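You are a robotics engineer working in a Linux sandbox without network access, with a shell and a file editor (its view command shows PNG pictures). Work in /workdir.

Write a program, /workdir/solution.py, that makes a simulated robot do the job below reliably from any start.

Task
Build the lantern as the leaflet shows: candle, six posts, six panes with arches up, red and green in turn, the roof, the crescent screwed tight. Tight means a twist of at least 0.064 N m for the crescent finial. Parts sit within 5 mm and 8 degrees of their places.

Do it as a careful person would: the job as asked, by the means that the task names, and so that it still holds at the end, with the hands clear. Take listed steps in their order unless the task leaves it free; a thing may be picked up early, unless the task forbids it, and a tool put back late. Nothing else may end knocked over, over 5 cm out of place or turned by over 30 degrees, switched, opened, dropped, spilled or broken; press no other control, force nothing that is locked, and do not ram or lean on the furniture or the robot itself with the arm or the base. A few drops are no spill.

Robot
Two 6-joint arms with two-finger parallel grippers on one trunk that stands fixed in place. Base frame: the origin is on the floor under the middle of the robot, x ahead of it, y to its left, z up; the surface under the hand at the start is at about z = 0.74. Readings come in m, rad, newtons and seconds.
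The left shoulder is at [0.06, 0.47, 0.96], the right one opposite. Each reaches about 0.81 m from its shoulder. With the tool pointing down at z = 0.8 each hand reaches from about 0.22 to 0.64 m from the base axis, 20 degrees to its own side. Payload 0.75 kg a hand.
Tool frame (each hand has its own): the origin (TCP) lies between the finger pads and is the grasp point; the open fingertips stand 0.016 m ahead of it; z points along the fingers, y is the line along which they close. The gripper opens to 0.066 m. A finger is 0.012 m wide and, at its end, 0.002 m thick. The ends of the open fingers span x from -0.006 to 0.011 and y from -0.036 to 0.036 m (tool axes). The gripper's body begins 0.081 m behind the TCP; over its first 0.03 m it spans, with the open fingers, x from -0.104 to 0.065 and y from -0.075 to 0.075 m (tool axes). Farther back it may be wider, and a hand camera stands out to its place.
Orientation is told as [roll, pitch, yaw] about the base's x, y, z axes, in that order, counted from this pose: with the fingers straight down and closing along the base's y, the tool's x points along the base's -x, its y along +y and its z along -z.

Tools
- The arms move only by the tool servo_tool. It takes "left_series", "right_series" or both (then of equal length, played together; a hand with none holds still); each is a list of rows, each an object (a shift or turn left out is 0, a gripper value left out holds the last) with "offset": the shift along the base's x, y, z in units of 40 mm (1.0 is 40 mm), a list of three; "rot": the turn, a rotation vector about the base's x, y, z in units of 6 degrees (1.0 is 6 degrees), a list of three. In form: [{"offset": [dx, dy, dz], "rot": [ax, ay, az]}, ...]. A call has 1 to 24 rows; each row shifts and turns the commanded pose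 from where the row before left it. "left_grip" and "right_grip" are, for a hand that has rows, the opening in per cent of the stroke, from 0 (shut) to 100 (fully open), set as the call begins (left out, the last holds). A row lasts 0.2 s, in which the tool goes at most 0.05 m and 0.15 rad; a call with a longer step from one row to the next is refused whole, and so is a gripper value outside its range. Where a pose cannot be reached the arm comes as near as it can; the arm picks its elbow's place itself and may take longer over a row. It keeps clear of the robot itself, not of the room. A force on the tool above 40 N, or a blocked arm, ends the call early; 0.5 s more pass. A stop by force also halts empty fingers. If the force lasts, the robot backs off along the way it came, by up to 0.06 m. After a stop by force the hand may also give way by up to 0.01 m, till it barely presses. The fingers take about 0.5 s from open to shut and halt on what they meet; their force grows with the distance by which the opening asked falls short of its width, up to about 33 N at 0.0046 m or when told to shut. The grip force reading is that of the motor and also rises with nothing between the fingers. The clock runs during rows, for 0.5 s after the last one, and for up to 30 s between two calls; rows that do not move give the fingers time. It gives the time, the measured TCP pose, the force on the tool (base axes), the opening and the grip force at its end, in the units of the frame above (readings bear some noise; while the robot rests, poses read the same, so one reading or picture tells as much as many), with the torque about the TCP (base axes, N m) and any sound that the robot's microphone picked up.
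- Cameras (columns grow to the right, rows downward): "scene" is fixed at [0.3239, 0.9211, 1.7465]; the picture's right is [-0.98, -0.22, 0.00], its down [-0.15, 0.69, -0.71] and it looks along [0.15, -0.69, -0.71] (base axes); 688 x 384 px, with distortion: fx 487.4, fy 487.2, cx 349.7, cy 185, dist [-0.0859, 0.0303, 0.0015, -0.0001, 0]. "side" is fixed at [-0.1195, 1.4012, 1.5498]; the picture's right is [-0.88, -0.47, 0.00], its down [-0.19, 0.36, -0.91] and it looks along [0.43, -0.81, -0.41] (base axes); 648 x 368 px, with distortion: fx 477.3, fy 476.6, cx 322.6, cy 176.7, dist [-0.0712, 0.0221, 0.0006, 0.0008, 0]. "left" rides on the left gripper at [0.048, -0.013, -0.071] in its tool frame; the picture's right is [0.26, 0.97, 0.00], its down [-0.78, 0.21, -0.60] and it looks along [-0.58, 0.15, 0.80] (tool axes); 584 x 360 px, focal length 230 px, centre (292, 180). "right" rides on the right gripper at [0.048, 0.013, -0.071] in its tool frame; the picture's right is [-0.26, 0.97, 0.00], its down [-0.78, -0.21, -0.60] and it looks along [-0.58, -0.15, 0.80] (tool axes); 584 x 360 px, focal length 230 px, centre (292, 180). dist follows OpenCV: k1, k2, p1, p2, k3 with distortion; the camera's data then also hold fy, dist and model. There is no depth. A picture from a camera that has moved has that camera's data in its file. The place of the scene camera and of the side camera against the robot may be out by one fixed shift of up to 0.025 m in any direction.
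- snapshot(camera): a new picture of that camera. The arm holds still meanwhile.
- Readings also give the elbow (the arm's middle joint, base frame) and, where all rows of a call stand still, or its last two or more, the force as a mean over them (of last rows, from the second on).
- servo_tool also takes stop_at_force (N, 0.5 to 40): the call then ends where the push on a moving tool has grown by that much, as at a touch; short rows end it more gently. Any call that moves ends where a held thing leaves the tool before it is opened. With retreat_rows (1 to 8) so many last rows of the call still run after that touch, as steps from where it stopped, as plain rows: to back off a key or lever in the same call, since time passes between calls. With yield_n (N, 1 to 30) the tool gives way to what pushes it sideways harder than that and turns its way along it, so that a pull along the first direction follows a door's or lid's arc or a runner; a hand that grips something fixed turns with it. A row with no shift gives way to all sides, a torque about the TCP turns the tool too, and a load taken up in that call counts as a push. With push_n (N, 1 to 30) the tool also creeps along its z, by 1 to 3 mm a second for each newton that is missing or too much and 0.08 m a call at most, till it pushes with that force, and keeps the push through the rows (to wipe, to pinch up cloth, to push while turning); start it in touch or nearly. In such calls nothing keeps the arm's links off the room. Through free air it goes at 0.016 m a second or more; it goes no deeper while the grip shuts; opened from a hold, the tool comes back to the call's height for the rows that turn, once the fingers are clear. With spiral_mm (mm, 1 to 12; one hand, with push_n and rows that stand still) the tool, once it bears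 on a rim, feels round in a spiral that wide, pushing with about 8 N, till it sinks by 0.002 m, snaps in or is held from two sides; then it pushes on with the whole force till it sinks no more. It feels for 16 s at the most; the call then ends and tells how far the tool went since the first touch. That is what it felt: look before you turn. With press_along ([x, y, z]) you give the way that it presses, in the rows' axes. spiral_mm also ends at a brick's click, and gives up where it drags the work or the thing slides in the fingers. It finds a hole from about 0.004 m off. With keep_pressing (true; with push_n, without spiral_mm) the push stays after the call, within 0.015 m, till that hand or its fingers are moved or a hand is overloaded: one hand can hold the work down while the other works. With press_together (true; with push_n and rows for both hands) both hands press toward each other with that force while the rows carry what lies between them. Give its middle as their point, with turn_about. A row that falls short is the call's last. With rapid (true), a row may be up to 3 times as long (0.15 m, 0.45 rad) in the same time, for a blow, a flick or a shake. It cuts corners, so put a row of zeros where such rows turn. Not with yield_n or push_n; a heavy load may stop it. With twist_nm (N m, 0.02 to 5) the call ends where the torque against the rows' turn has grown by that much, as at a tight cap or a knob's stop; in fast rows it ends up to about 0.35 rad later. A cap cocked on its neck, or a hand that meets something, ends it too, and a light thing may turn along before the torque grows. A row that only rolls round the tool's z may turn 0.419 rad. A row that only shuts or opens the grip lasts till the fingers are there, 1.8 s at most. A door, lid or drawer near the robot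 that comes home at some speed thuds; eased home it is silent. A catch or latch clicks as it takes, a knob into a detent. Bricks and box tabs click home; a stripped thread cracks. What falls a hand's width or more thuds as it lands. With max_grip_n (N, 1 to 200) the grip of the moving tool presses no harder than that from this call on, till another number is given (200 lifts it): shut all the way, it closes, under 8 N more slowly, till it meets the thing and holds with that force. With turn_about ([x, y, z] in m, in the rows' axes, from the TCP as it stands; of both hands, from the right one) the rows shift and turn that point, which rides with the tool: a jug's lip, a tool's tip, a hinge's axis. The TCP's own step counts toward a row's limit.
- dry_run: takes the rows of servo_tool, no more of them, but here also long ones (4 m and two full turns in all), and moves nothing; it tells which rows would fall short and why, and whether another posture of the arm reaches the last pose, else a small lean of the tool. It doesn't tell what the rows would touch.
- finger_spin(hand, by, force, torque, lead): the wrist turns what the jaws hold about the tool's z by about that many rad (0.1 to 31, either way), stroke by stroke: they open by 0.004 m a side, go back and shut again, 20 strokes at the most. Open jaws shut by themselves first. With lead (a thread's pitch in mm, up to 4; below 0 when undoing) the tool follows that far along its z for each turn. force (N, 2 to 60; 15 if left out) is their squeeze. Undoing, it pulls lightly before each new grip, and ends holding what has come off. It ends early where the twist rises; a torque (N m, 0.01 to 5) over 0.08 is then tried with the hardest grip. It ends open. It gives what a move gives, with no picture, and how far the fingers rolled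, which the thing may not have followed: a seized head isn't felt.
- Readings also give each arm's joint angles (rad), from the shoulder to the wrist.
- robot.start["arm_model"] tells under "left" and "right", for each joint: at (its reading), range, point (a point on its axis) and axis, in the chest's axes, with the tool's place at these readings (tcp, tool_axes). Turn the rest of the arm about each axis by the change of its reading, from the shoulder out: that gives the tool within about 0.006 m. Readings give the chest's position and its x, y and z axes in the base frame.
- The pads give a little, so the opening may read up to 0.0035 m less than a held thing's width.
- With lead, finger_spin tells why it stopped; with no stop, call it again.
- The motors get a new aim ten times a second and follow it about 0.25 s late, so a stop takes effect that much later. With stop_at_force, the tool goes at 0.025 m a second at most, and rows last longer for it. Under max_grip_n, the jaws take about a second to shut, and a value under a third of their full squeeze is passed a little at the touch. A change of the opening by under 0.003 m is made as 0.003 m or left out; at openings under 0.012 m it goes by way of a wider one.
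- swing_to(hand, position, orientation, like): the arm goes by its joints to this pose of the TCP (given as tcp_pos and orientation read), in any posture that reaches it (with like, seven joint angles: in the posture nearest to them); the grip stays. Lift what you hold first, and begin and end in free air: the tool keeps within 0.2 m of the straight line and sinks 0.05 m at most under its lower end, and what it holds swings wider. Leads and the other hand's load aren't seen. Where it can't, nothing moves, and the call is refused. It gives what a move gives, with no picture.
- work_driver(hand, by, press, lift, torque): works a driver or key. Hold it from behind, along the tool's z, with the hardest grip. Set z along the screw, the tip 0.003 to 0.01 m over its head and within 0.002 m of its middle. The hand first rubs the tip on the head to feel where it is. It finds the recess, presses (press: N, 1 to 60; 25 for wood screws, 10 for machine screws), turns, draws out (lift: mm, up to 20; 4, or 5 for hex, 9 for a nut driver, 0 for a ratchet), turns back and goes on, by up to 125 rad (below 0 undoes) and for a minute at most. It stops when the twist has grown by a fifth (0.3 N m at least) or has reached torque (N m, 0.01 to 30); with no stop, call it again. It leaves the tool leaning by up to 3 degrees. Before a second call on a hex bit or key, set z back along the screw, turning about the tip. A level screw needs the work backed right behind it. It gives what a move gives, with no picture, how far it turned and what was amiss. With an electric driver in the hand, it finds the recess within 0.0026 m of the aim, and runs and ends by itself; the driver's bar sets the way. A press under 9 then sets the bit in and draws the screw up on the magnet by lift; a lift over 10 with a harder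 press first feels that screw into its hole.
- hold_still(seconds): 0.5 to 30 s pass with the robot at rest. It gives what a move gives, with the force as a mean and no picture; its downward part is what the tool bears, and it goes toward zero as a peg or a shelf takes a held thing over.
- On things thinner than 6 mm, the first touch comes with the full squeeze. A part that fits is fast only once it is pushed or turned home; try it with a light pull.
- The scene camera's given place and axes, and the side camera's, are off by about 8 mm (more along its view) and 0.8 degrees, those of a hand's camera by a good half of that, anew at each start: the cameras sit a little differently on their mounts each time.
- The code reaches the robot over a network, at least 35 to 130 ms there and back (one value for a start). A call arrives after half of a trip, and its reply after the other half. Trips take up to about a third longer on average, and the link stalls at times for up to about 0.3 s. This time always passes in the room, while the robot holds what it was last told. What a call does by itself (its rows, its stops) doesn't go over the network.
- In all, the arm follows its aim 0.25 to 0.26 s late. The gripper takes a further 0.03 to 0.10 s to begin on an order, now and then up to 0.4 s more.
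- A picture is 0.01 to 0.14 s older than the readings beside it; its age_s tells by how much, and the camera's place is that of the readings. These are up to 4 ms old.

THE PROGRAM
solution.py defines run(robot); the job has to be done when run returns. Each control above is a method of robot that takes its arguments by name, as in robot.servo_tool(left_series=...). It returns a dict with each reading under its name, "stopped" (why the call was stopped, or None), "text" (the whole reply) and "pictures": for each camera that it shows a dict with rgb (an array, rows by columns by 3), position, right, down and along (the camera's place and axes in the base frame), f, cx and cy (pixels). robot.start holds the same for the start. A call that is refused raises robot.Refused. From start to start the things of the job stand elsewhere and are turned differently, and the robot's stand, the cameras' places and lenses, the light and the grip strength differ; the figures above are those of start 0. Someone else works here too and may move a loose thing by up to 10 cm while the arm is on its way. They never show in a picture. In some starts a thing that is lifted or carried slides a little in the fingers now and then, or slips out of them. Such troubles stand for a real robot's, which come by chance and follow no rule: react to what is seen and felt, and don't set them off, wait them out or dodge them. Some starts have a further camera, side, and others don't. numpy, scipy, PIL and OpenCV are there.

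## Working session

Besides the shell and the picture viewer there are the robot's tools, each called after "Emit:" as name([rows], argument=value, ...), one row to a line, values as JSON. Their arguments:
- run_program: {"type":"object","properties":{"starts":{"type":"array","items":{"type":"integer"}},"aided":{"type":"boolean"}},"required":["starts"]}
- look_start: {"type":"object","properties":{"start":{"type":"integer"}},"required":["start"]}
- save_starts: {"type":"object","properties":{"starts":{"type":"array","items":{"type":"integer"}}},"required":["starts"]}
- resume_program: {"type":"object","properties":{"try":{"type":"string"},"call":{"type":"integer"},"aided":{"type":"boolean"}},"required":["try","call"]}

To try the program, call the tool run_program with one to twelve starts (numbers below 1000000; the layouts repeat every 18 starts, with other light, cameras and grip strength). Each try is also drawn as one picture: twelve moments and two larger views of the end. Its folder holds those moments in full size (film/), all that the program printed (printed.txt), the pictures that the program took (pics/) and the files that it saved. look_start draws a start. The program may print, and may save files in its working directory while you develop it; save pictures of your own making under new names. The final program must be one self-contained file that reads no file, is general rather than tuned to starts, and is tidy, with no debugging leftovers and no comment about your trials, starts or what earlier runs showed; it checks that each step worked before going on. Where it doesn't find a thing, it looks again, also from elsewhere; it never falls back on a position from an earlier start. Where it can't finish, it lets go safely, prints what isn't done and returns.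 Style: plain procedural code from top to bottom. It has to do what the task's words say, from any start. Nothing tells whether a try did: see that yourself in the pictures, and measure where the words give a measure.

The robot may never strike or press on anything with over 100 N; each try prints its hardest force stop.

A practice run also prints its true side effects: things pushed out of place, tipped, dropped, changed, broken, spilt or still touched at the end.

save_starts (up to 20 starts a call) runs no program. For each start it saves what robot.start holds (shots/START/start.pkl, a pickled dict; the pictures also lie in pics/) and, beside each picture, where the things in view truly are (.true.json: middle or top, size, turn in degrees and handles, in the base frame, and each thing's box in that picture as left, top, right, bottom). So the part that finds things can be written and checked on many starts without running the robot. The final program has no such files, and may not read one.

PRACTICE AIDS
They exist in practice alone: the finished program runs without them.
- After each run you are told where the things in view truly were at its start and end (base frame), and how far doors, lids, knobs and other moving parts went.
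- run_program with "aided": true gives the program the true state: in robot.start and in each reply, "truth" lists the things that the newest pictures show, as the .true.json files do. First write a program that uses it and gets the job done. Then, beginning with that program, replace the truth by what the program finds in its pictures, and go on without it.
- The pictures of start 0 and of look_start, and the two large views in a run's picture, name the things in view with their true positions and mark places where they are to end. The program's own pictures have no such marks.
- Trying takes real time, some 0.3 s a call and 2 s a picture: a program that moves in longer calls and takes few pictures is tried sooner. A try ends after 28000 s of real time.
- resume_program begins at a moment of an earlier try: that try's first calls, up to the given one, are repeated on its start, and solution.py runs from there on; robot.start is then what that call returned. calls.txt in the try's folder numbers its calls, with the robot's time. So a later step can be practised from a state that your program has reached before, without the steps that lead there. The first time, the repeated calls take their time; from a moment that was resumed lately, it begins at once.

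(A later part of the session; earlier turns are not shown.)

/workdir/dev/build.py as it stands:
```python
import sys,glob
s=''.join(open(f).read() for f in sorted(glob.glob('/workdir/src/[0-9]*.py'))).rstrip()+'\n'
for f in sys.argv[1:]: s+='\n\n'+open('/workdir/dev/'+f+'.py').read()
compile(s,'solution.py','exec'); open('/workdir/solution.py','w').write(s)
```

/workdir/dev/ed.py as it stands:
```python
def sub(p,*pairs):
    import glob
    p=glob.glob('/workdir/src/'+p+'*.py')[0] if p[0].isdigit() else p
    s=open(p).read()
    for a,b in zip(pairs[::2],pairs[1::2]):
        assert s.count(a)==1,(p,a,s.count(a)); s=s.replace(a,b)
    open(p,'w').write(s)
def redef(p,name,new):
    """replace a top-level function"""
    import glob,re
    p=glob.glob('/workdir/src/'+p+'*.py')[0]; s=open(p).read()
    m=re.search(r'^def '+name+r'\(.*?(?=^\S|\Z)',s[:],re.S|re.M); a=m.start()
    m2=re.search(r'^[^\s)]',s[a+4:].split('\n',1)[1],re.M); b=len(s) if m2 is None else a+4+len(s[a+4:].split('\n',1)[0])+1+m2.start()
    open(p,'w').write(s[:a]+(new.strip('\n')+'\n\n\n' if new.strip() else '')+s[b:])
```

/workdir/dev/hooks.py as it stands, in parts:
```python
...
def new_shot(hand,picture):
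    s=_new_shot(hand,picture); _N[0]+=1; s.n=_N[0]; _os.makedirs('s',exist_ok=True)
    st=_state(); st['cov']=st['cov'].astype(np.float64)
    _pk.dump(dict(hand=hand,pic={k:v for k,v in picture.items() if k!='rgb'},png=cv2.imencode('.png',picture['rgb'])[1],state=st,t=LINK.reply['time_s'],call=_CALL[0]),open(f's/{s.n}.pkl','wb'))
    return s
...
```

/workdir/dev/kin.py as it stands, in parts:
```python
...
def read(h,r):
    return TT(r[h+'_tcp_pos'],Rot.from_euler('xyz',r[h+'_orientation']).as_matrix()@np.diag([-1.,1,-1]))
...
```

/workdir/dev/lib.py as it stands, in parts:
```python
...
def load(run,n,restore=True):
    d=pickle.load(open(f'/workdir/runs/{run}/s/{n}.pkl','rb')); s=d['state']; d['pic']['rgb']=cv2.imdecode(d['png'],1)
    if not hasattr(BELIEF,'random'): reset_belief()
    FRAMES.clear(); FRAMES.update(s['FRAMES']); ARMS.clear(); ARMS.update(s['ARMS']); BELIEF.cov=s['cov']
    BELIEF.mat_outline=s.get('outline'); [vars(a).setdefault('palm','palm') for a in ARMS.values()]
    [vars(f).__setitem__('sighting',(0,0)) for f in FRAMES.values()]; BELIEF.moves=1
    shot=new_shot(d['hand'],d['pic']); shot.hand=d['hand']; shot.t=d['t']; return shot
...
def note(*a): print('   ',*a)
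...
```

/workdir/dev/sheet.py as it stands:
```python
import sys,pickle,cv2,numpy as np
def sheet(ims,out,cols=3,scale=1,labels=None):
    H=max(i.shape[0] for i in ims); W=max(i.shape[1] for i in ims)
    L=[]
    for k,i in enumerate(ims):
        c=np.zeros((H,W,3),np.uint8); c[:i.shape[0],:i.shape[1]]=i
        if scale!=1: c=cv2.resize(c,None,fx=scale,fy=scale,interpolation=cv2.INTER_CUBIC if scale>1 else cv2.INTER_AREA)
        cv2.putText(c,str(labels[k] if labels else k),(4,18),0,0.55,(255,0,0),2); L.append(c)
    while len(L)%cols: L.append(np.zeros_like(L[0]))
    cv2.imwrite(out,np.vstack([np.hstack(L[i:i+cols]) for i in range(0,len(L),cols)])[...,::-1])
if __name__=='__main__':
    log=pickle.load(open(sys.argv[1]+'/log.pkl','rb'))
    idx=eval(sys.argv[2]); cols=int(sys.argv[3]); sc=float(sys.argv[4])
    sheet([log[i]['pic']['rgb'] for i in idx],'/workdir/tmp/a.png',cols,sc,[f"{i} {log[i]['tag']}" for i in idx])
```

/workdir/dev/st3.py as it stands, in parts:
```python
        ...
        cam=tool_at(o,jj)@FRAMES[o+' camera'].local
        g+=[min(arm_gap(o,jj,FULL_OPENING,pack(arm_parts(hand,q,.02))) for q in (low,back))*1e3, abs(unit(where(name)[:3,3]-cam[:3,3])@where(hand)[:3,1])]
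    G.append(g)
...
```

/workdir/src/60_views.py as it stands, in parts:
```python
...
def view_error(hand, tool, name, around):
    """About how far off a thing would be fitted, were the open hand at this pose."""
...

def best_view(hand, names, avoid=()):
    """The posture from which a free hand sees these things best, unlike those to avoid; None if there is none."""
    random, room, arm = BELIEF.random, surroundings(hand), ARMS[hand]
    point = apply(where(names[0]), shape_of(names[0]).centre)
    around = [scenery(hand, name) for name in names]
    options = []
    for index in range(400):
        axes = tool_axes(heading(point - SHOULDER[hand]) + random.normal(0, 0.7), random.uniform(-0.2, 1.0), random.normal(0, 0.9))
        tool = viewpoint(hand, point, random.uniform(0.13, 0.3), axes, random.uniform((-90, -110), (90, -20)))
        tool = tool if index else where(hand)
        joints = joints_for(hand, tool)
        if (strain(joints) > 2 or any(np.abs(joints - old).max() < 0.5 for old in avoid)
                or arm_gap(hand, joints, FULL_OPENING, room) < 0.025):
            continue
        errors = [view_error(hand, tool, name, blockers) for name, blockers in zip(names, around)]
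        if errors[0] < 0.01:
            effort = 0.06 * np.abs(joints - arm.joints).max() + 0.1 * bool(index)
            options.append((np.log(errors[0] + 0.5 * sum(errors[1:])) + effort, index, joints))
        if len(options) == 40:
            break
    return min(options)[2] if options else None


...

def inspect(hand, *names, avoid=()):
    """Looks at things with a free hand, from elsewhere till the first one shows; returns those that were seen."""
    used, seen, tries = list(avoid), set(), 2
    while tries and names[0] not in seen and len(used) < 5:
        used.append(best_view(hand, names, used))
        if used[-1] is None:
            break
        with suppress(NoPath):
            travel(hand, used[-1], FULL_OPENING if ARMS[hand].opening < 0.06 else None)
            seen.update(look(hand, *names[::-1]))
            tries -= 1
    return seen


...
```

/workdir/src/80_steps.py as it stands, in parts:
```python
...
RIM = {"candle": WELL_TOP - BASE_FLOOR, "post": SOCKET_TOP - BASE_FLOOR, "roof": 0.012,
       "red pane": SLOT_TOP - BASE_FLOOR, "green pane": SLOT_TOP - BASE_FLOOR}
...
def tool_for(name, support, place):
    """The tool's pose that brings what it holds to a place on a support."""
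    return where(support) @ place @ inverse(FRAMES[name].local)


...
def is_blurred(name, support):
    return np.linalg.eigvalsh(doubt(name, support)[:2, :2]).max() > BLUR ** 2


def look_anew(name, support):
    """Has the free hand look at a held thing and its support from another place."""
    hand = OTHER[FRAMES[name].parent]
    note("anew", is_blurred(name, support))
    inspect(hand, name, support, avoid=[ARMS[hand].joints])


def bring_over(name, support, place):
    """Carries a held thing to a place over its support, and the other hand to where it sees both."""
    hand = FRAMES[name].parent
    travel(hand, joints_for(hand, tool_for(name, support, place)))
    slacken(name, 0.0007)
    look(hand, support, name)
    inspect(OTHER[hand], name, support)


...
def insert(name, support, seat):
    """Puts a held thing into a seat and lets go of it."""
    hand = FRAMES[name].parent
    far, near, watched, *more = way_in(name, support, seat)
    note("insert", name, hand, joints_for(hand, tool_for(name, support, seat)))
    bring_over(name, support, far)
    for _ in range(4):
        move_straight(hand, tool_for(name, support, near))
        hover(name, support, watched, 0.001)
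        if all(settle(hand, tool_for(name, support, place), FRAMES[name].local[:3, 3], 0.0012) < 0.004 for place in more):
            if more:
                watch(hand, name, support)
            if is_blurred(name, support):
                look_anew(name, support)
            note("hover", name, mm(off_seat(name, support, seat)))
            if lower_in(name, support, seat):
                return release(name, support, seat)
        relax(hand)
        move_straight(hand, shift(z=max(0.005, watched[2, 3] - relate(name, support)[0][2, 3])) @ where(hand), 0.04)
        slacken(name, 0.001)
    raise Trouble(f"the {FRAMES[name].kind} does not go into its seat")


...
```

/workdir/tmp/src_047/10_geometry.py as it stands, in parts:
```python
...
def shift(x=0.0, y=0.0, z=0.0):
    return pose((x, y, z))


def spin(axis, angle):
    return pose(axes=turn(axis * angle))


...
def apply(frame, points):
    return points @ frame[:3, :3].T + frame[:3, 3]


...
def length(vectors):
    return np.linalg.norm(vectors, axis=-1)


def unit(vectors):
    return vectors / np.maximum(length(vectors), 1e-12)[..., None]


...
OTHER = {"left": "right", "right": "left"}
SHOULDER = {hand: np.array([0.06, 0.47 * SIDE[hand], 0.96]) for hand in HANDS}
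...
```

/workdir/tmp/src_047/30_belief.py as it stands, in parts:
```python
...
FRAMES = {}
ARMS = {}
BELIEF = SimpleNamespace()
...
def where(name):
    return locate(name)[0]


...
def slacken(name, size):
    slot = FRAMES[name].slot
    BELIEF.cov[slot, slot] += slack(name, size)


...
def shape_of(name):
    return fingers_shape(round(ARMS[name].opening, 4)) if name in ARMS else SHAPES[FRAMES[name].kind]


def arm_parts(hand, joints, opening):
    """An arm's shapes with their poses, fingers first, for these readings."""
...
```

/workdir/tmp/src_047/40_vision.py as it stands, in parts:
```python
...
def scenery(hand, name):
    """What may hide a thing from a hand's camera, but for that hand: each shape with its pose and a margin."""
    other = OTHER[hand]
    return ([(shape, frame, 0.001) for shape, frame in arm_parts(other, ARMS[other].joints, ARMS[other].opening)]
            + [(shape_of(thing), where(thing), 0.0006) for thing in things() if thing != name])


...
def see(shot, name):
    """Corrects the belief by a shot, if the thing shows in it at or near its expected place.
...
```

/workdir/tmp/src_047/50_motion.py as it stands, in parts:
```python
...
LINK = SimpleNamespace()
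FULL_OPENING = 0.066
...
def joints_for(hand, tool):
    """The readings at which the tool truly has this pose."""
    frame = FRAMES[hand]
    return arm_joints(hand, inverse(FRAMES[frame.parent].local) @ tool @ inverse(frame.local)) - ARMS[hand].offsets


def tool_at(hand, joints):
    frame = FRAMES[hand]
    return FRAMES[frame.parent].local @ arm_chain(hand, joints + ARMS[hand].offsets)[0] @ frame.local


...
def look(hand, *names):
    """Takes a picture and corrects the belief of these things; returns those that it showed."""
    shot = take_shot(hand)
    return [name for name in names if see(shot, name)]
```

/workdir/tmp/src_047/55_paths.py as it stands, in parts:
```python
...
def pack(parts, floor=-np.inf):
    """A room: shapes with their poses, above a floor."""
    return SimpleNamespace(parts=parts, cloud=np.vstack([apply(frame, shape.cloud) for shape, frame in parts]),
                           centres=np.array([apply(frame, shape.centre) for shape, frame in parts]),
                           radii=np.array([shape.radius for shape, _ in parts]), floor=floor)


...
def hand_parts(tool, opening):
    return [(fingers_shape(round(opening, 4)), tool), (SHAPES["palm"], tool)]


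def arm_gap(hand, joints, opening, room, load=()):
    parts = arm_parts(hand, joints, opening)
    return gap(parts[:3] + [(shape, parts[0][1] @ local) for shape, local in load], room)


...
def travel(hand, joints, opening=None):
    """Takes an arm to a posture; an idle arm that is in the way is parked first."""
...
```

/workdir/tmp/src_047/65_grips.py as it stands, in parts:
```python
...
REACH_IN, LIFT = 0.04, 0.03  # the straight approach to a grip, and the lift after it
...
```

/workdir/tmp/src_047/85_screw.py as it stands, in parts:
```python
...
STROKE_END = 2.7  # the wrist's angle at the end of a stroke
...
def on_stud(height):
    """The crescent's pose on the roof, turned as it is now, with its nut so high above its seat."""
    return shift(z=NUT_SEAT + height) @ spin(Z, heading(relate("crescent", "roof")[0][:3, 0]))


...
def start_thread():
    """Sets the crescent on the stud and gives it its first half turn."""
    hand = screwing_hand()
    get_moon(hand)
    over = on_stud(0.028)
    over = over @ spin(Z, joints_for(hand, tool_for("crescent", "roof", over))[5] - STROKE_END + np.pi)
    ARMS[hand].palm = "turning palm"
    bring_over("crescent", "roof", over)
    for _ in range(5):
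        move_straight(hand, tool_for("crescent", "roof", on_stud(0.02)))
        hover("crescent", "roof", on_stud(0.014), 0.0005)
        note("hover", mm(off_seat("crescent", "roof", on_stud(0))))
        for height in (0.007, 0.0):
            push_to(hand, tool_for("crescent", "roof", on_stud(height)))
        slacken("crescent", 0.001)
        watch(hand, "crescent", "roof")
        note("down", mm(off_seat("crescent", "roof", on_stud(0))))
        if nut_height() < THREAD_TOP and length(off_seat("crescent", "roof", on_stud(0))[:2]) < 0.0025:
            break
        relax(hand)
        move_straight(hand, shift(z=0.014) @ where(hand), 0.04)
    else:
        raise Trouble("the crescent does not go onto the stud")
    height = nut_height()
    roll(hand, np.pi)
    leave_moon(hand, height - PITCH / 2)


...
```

```bash
cd /workdir; cat > /tmp/p.py <<'EOF'
exec(open('/workdir/dev/ed.py').read())
sub('60','''    point = apply(where(names[0]), shape_of(names[0]).centre)
    around =''','''    if FRAMES[names[0]].parent == OTHER[hand]:  # that hand may have to go lower
        room = pack(room.parts + hand_parts(shift(z=-0.025) @ where(OTHER[hand]), ARMS[OTHER[hand]].opening), room.floor)
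    point = apply(where(names[0]), shape_of(names[0]).centre)
    around =''')
EOF
python3 /tmp/p.py
sed -i 's/    j2=best_view(o,(name,.base.),\[j\]); g=\[\]/    j0=ARMS[hand].joints; dz=RIM[FRAMES[name].kind]+.018; ARMS[hand].joints=joints_for(hand,shift(z=-dz)@where(hand)); j2=best_view(o,(name,"base"),[j]); ARMS[hand].joints=j0; g=[]/; s/for q in (low,back))/for q in (low,back,joints_for(hand,shift(z=-.006)@where(hand))))/' dev/st3.py
(timeout 570 python3 dev/st3.py post 039 042 046 > /tmp/a.txt & timeout 570 python3 dev/st3.py pane,candle,roof 039 042 046 > /tmp/b.txt; wait); cat /tmp/a.txt /tmp/b.txt
```

```text
039_start198 post 2 left [30.    0.81 16.31  0.74]
039_start199 post 3 left [28.49  0.83 15.44  0.67]
039_start200 post 5 left [30.    0.71 11.7   0.38]
039_start201 post 3 left [30.    0.89 14.51  0.86]
039_start201 post 5 left [30.    0.69  5.1   0.83]
039_start203 post 3 left [27.16  0.63 13.69  0.48]
039_start204 post 5 left [30.    0.8  17.54  0.51]
039_start204 post 2 left [30.    0.93 17.72  0.51]
039_start206 post 2 left [30.    0.77 11.16  0.46]
039_start206 post 5 left [28.37  0.74 14.9   0.31]
042_start229 post 5 left [30.    0.05  7.18  0.18]
042_start231 post 1 left [28.43  0.82 10.73  0.53]
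042_start234 post 2 left [30.    0.8   7.67  0.77]
046_start239 post 1 left [30.    0.81 13.74  0.58]
046_start239 post 2 left [30.    0.92  6.91  0.32]
046_start241 post 2 left [30.    0.76 13.42  0.4 ]
046_start241 post 5 left [30.    0.92 13.2   0.32]
046_start242 post 4 left [26.85  0.78 10.21  0.34]
046_start242 post 5 left [27.95  0.91  4.88  0.27]
046_start243 post 2 left [30.    0.8  15.6   0.51]
046_start244 post 3 left [30.    0.35 16.38  0.26]
046_start244 post 1 left [30.    0.79  7.59  0.49]
169 [28.5134  0.7767 26.2015  0.5768] [19.5799  0.0542  4.8795  0.1792] [0 0 1 1]
039_start202 pane 5 right [17.44  0.64 30.    0.78]
039_start202 pane 0 right [30.    0.64 17.97  0.52]
039_start203 pane 5 right [30.    0.78 13.22  0.89]
039_start206 pane 3 right [30.    0.79 15.47  0.89]
039_start208 pane 5 right [30.    0.79 17.74  0.91]
039_start208 pane 1 right [16.36  0.64 30.    0.74]
042_start231 pane 3 right [27.98  0.77 17.1   0.89]
042_start233 pane 3 right [30.    0.83 13.39  0.79]
046_start239 pane 3 right [30.    0.72 15.4   0.9 ]
046_start240 pane 3 right [26.84  0.83  5.72  0.82]
046_start241 pane 3 right [30.    0.8  15.84  0.87]
046_start244 pane 1 right [30.    0.79 13.83  0.89]
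195 [28.9531  0.7287 28.4092  0.756 ] [16.3611  0.0612  5.7163  0.0963] [0 0 3 3]
```

```bash
cd /workdir; cat > /tmp/p.py <<'EOF'
exec(open('/workdir/dev/ed.py').read())
sub('60','''    if FRAMES[names[0]].parent == OTHER[hand]:  # that hand may have to go lower
        room = pack(room.parts + hand_parts(shift(z=-0.025) @ where(OTHER[hand]), ARMS[OTHER[hand]].opening), room.floor)
''','''    room = pack([*room.parts, *keep_clear], room.floor)
''','def best_view(hand, names, avoid=()):','def best_view(hand, names, avoid=(), keep_clear=()):',
'def inspect(hand, *names, avoid=()):','def inspect(hand, *names, avoid=(), keep_clear=()):',
'used.append(best_view(hand, names, used))','used.append(best_view(hand, names, used, keep_clear))')
redef('80','look_anew','''
def look_from_side(name, support, seat, anew=True):
    """Takes the free hand to where it sees a held thing and its support, and leaves the other room to go in and out."""
    hand, tool = FRAMES[name].parent, tool_for(name, support, seat)
    passage = [part for on_way in (tool, shift(z=0.015) @ tool, tool @ shift(z=-0.03)) for part in hand_parts(on_way, ARMS[hand].opening)]
    note("side", anew, is_blurred(name, support))
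    inspect(OTHER[hand], name, support, avoid=[ARMS[OTHER[hand]].joints] * anew, keep_clear=passage)
''')
redef('80','bring_over','''
def bring_over(name, support, seat, place):
    """Carries a held thing to a place over its seat, and the other hand to where it sees both."""
    hand = FRAMES[name].parent
    travel(hand, joints_for(hand, tool_for(name, support, place)))
    slacken(name, 0.0007)
    look(hand, support, name)
    look_from_side(name, support, seat, anew=False)
''')
sub('80','''        look_anew(name, support)
    return''','''        look_from_side(name, support, seat)
    return''','''                look_anew(name, support)
''','''                look_from_side(name, support, seat)
''','    bring_over(name, support, far)','    bring_over(name, support, seat, far)')
sub('85','''    over = on_stud(0.028)
    over = over @ spin(Z, joints_for(hand, tool_for("crescent", "roof", over))[5] - STROKE_END + np.pi)
    ARMS[hand].palm = "turning palm"
    bring_over("crescent", "roof", over)
''','''    seat = on_stud(0) @ spin(Z, joints_for(hand, tool_for("crescent", "roof", on_stud(0)))[5] - STROKE_END + np.pi)
    ARMS[hand].palm = "turning palm"
    bring_over("crescent", "roof", seat, shift(z=0.028) @ seat)
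''')
EOF
python3 /tmp/p.py
cat > dev/st3.py <<'EOF'
"""st3.py kind runs : gap between the watcher and the holder once that has gone down"""
exec(open('/workdir/dev/lib.py').read())
import re
LINK.lenses=pickle.load(open('/workdir/dev/lenses.pkl','rb'))
rows=[]
for pre in sys.argv[2:]:
  for d in sorted(glob.glob(f'/workdir/runs/{pre}_*')):
    run=d.split('/')[-1]; cur=None
    for l in open(d+'/log.txt'):
        b=l.split('] ',1)[-1].strip()
        if m:=re.match(r'insert (.*?) (left|right) ',b): cur=(m[1],m[2])
        if cur and (m:=re.match(r'shot (\d+) '+cur[1]+' '+cur[0]+' ',b)):
            if cur[0].startswith(tuple(sys.argv[1].split(','))): rows.append((run,int(m[1]),*cur))
            cur=None
G=[]
for run,n,name,hand in rows:
    shot=load(run,n); BELIEF.random=np.random.default_rng(1); see(shot,'base'); see(shot,name); o=OTHER[hand]
    dz=RIM[FRAMES[name].kind]+.018; tool=shift(z=-dz)@where(hand)
    passage=[part for on_way in (tool, shift(z=0.015) @ tool, tool @ shift(z=-0.03)) for part in hand_parts(on_way, ARMS[hand].opening)]
    j=best_view(o,(name,'base'),(),passage)
    if j is None: print(run,name,'none'); continue
    j0=ARMS[hand].joints; ARMS[hand].joints=joints_for(hand,tool); j2=best_view(o,(name,"base"),[j],passage); ARMS[hand].joints=j0; g=[]
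    for jj in (j,j2):
        if jj is None: g+= [np.nan,np.nan]; continue
        low=joints_for(hand,tool); back=joints_for(hand,tool@shift(z=-REACH_IN))
        cam=tool_at(o,jj)@FRAMES[o+' camera'].local
        g+=[min(arm_gap(o,jj,FULL_OPENING,pack(arm_parts(hand,q,.02))) for q in (low,back,joints_for(hand,shift(z=-.012)@where(hand))))*1e3, abs(unit(where(name)[:3,3]-cam[:3,3])@where(hand)[:3,1])]
    G.append(g)
    if not min(g[0],g[2])>15 or g[1]<.4: print(run,name,hand,np.round(g,2),flush=True)
G=np.array(G); print(len(G),np.nanmean(G,0),np.nanmin(G,0),np.isnan(G).sum(0))
EOF
(timeout 570 python3 dev/st3.py post 039 042 046 > /tmp/a.txt & timeout 570 python3 dev/st3.py pane,candle,roof 039 042 046 > /tmp/b.txt; wait); cat /tmp/a.txt /tmp/b.txt
```

```text
042_start229 post 5 left [30.    0.05 30.    0.11]
042_start230 post 3 left [28.7   0.08 30.    0.44]
042_start233 post 3 left [30.    0.17 30.    0.26]
046_start242 post 5 left [30.    0.09 30.    0.38]
046_start244 post 3 left [30.    0.35 30.    0.23]
169 [28.9704  0.7734 29.2369  0.5812] [19.9442  0.0542 21.5796  0.1084] [0 0 1 1]
039_start204 pane 0 right [30.    0.32 30.    0.73]
042_start230 roof left [30.    0.11 30.    0.15]
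046_start240 candle right [30.    0.12 30.    0.69]
046_start241 pane 3 right [27.07  0.27 27.63  0.61]
046_start244 pane 5 right [28.51  0.06 30.    0.79]
195 [29.2823  0.7285 29.1956  0.7512] [17.4375  0.0612 19.3462  0.0963] [0 0 3 3]
```

```bash
cd /workdir; diff -r tmp/src_047 src; cmp solution.py tmp/solution_047.py && echo "solution.py is the 047 file"
```

```text
diff -r tmp/src_047/60_views.py src/60_views.py
23c23,25
<     cov = np.linalg.inv(slopes.T @ slopes * min(1, 100 / len(slopes)) + np.diag(spread(0.002, 0.03) ** -2.0))
---
>     held = FRAMES[name].parent in HANDS  # then it can only have slid or swung between the pads
>     prior = slack(name, 0.003) + np.diag(spread(0.0003, 0.005) ** 2) if held else np.diag(spread(0.002, 0.03) ** 2)
>     cov = np.linalg.inv(slopes.T @ slopes * min(1, 100 / len(slopes)) + np.linalg.inv(prior))
29c31
< def best_view(hand, names, avoid=()):
---
> def best_view(hand, names, avoid=(), keep_clear=()):
31a34
>     room = pack([*room.parts, *keep_clear], room.floor)
67c70
< def inspect(hand, *names, tries=2):
---
> def inspect(hand, *names, avoid=(), keep_clear=()):
69c72
<     used, seen = [], set()
---
>     used, seen, tries = list(avoid), set(), 2
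71c74
<         used.append(best_view(hand, names, used))
---
>         used.append(best_view(hand, names, used, keep_clear))
diff -r tmp/src_047/80_steps.py src/80_steps.py
45,46c45,58
< def bring_over(name, support, place):
<     """Carries a held thing to a place over its support, and the other hand to where it sees both."""
---
> def is_blurred(name, support):
>     return np.linalg.eigvalsh(doubt(name, support)[:2, :2]).max() > BLUR ** 2
> 
> 
> def look_from_side(name, support, seat, anew=True):
>     """Takes the free hand to where it sees a held thing and its support, and leaves the other room to go in and out."""
>     hand, tool = FRAMES[name].parent, tool_for(name, support, seat)
>     passage = [part for on_way in (tool, shift(z=0.015) @ tool, tool @ shift(z=-0.03)) for part in hand_parts(on_way, ARMS[hand].opening)]
>     note("side", anew, is_blurred(name, support))
>     inspect(OTHER[hand], name, support, avoid=[ARMS[OTHER[hand]].joints] * anew, keep_clear=passage)
> 
> 
> def bring_over(name, support, seat, place):
>     """Carries a held thing to a place over its seat, and the other hand to where it sees both."""
51c63
<     inspect(OTHER[hand], name, support)
---
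>     look_from_side(name, support, seat, anew=False)
83a96,102
> def is_down(name, support, seat):
>     """Whether a held thing is far enough into its seat to be let go."""
>     miss = off_seat(name, support, seat)
>     note("  seen", mm(miss), mm(np.sqrt(np.linalg.eigvalsh(doubt(name, support)[:2, :2]).max())))
>     return length(miss[:2]) < 0.0035 and miss[2] < max(0.0045, 0.55 * RIM[FRAMES[name].kind])
> 
> 
86c105
<     hand, kind = FRAMES[name].parent, FRAMES[name].kind
---
>     hand = FRAMES[name].parent
90c109
<     if kind == "candle":
---
>     if FRAMES[name].kind == "candle":
94,96c113,115
<     miss = off_seat(name, support, seat)
<     note("  seen", mm(miss))
<     return length(miss[:2]) < 0.0035 and miss[2] < max(0.0045, 0.55 * RIM[kind])
---
>     if not is_down(name, support, seat) or is_blurred(name, support):
>         look_from_side(name, support, seat)
>     return is_down(name, support, seat)
114c133
<     bring_over(name, support, far)
---
>     bring_over(name, support, seat, far)
121,123c140,141
<             if np.linalg.eigvalsh(doubt(name, support)[:2, :2]).max() > BLUR ** 2:
<                 note("blurred")
<                 inspect(OTHER[hand], name, support)
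---
>             if is_blurred(name, support):
>                 look_from_side(name, support, seat)
diff -r tmp/src_047/85_screw.py src/85_screw.py
76,77c76
<     over = on_stud(0.028)
<     over = over @ spin(Z, joints_for(hand, tool_for("crescent", "roof", over))[5] - STROKE_END + np.pi)
---
>     seat = on_stud(0) @ spin(Z, joints_for(hand, tool_for("crescent", "roof", on_stud(0)))[5] - STROKE_END + np.pi)
79c78
<     bring_over("crescent", "roof", over)
---
>     bring_over("crescent", "roof", seat, shift(z=0.028) @ seat)
solution.py is the 047 file
```

```bash
cd /workdir; cat > dev/st4.py <<'EOF'
"""why a side view is missing in some states"""
exec(open('/workdir/dev/lib.py').read())
import re
LINK.lenses=pickle.load(open('/workdir/dev/lenses.pkl','rb'))
cases=[('042_start229','post 5'),('042_start230','post 3'),('042_start233','post 3'),('046_start242','post 5'),('046_start244','post 3')]
for run,nm in cases:
  cur=None
  for l in open(f'/workdir/runs/{run}/log.txt'):
    b=l.split('] ',1)[-1].strip()
    if m:=re.match(r'insert (.*?) (left|right) ',b): cur=(m[1],m[2])
    if cur and (m:=re.match(r'shot (\d+) '+cur[1]+' '+cur[0]+' ',b)):
        if cur[0]==nm:
            name,hand=cur; shot=load(run,int(m[1])); see(shot,'base'); see(shot,name); o=OTHER[hand]
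            dz=RIM['post']+.018; tool=shift(z=-dz)@where(hand)
            passage=[part for on_way in (tool, shift(z=0.015) @ tool, tool @ shift(z=-0.03)) for part in hand_parts(on_way, ARMS[hand].opening)]
            P=where(name)[:3,3]; out=[]
            for s in range(6):
                BELIEF.random=np.random.default_rng(s); j=best_view(o,(name,'base'),(),passage)
                if j is None: out.append(None); continue
                cam=tool_at(o,j)@FRAMES[o+' camera'].local; r=P-cam[:3,3]
                out.append((round(abs(unit(r)@where(hand)[:3,1]),2),round(length(r),2),round(1e3*view_error(o,tool_at(o,j),name,scenery(o,name)),1)))
            print(run,name,hand,'P',P.round(2),'y',where(hand)[:3,1].round(2),'z',where(hand)[:3,2].round(2),'reach',round(length((P-SHOULDER[o])[:2]),2),'dir',unit((P-SHOULDER[o])*(1,1,0)).round(2)); print('   ',out)
        cur=None
EOF
timeout 500 python3 dev/st4.py 2>&1 | sed 's/np.float64//g'
```

```text
042_start229 post 5 left P [0.52 0.12 0.75] y [ 0.96 -0.12  0.24] z [ 0.17 -0.45 -0.88] reach 0.75 dir [ 0.61  0.79 -0.  ]
    [((0.11), (0.74), (3.1)), ((0.11), (0.74), (3.1)), ((0.26), (0.25), (1.7)), ((0.29), (0.23), (1.6)), ((0.27), (0.28), (1.8)), ((0.01), (0.27), (1.8))]
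042_start229 post 5 right P [0.36 0.13 0.8 ] y [-0.71  0.7  -0.  ] z [ 0.49  0.49 -0.72] reach 0.46 dir [ 0.66 -0.75 -0.  ]
    [((0.8), (0.19), (0.6)), ((0.74), (0.27), (0.7)), ((0.76), (0.29), (0.7)), ((0.5), (0.18), (0.8)), ((0.68), (0.22), (0.7)), ((0.72), (0.24), (0.7))]
042_start230 post 3 left P [0.41 0.05 0.88] y [-0.47  0.61 -0.64] z [ 0.06 -0.7  -0.71] reach 0.63 dir [ 0.56  0.83 -0.  ]
    [((0.57), (0.17), (2.4)), ((0.22), (0.12), (1.8)), ((0.35), (0.16), (2.3)), ((0.71), (0.13), (2.2)), ((0.73), (0.13), (2.2)), ((0.51), (0.15), (2.2))]
042_start230 post 3 left P [0.42 0.03 0.8 ] y [0.9  0.45 0.01] z [ 0.18 -0.34 -0.92] reach 0.62 dir [ 0.59  0.81 -0.  ]
    [((0.82), (0.22), (0.8)), ((0.88), (0.28), (0.9)), ((0.79), (0.27), (0.9)), ((0.66), (0.29), (0.8)), ((0.81), (0.25), (0.9)), ((0.82), (0.26), (0.9))]
042_start233 post 3 left P [0.46 0.21 0.76] y [ 0.81 -0.23  0.53] z [ 0.43 -0.38 -0.82] reach 0.79 dir [ 0.51  0.86 -0.  ]
    [((0.15), (0.18), (2.0)), ((0.14), (0.29), (2.4)), ((0.31), (0.28), (2.4)), ((0.24), (0.25), (2.6)), ((0.16), (0.33), (2.5)), ((0.39), (0.24), (1.9))]
042_start233 post 3 left P [0.46 0.03 0.8 ] y [ 0.8  0.6 -0. ] z [ 0.23 -0.31 -0.92] reach 0.64 dir [ 0.63  0.78 -0.  ]
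    [((0.87), (0.22), (0.7)), ((0.7), (0.24), (0.8)), ((0.83), (0.25), (0.8)), ((0.87), (0.22), (0.8)), ((0.61), (0.23), (0.8)), ((0.77), (0.21), (0.8))]
046_start242 post 5 left P [0.4  0.24 0.76] y [ 0.47 -0.87 -0.13] z [-0.1   0.09 -0.99] reach 0.79 dir [ 0.43  0.9  -0.  ]
    [((0.05), (0.27), (2.7)), ((0.02), (0.32), (2.6)), None, ((0.11), (0.33), (2.6)), ((0.2), (0.32), (2.7)), ((0.09), (0.32), (2.6))]
046_start242 post 5 left P [0.34 0.1  0.8 ] y [0.91 0.4  0.01] z [-0.    0.02 -1.  ] reach 0.63 dir [ 0.44  0.9  -0.  ]
    [((0.85), (0.24), (0.8)), ((0.89), (0.23), (0.8)), ((0.86), (0.29), (0.9)), ((0.87), (0.23), (0.8)), ((0.78), (0.25), (0.9)), ((0.89), (0.29), (0.9))]
046_start244 post 3 left P [0.38 0.   0.88] y [ 0.9  -0.44 -0.02] z [ 0.01  0.06 -1.  ] reach 0.57 dir [ 0.56  0.83 -0.  ]
    [((0.17), (0.26), (3.0)), ((0.57), (0.27), (3.1)), ((0.27), (0.25), (3.0)), ((0.39), (0.24), (3.0)), ((0.41), (0.25), (3.0)), ((0.44), (0.24), (2.9))]
```

```bash
cd /workdir; (timeout 400 python3 dev/dry.py 12 > /tmp/a.txt 2>&1 & timeout 400 python3 dev/dry.py 3 > /tmp/b.txt 2>&1; wait); tail -n 4 /tmp/a.txt /tmp/b.txt; grep -c side /tmp/a.txt; python3 dev/build.py hooks full; wc -l solution.py
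```

```text
==> /tmp/a.txt <==
12 cpu 97 sim 731 shots 218 | caL0.6 e1.2 | [0.507, 0.617, 0.2] | poL0.4 e1.4 poL0.2 e1.2 poL0.2 e1.3 poL0.0 e1.4 poL0.0 e1.5 poL0.0 e1.6 | paR1.0 > e1.6 paR1.0 > e1.2 paR0.4 e1.0 paR0.4 e1.1 paR0.4 e1.1 paR0.4 e1.2 | roL0.2 e1.4 | crR0.3 > thread | |

==> /tmp/b.txt <==
3 cpu 109 sim 769 shots 218 | caR0.4 e1.0 | [0.511, 0.574, 0.19] | poL0.4 e1.3 poL0.2 e1.2 poL0.2 e1.3 poL0.0 e1.4 poL0.0 e1.5 poL0.0 e1.6 | paR1.0 > e1.6 paR1.0 > e1.2 paR0.4 e1.3 paR0.2 e1.1 paR0.0 e1.2 paR0.2 e1.3 | roL0.2 e1.3 | crR0.1 > thread | |
0
2686 solution.py
```

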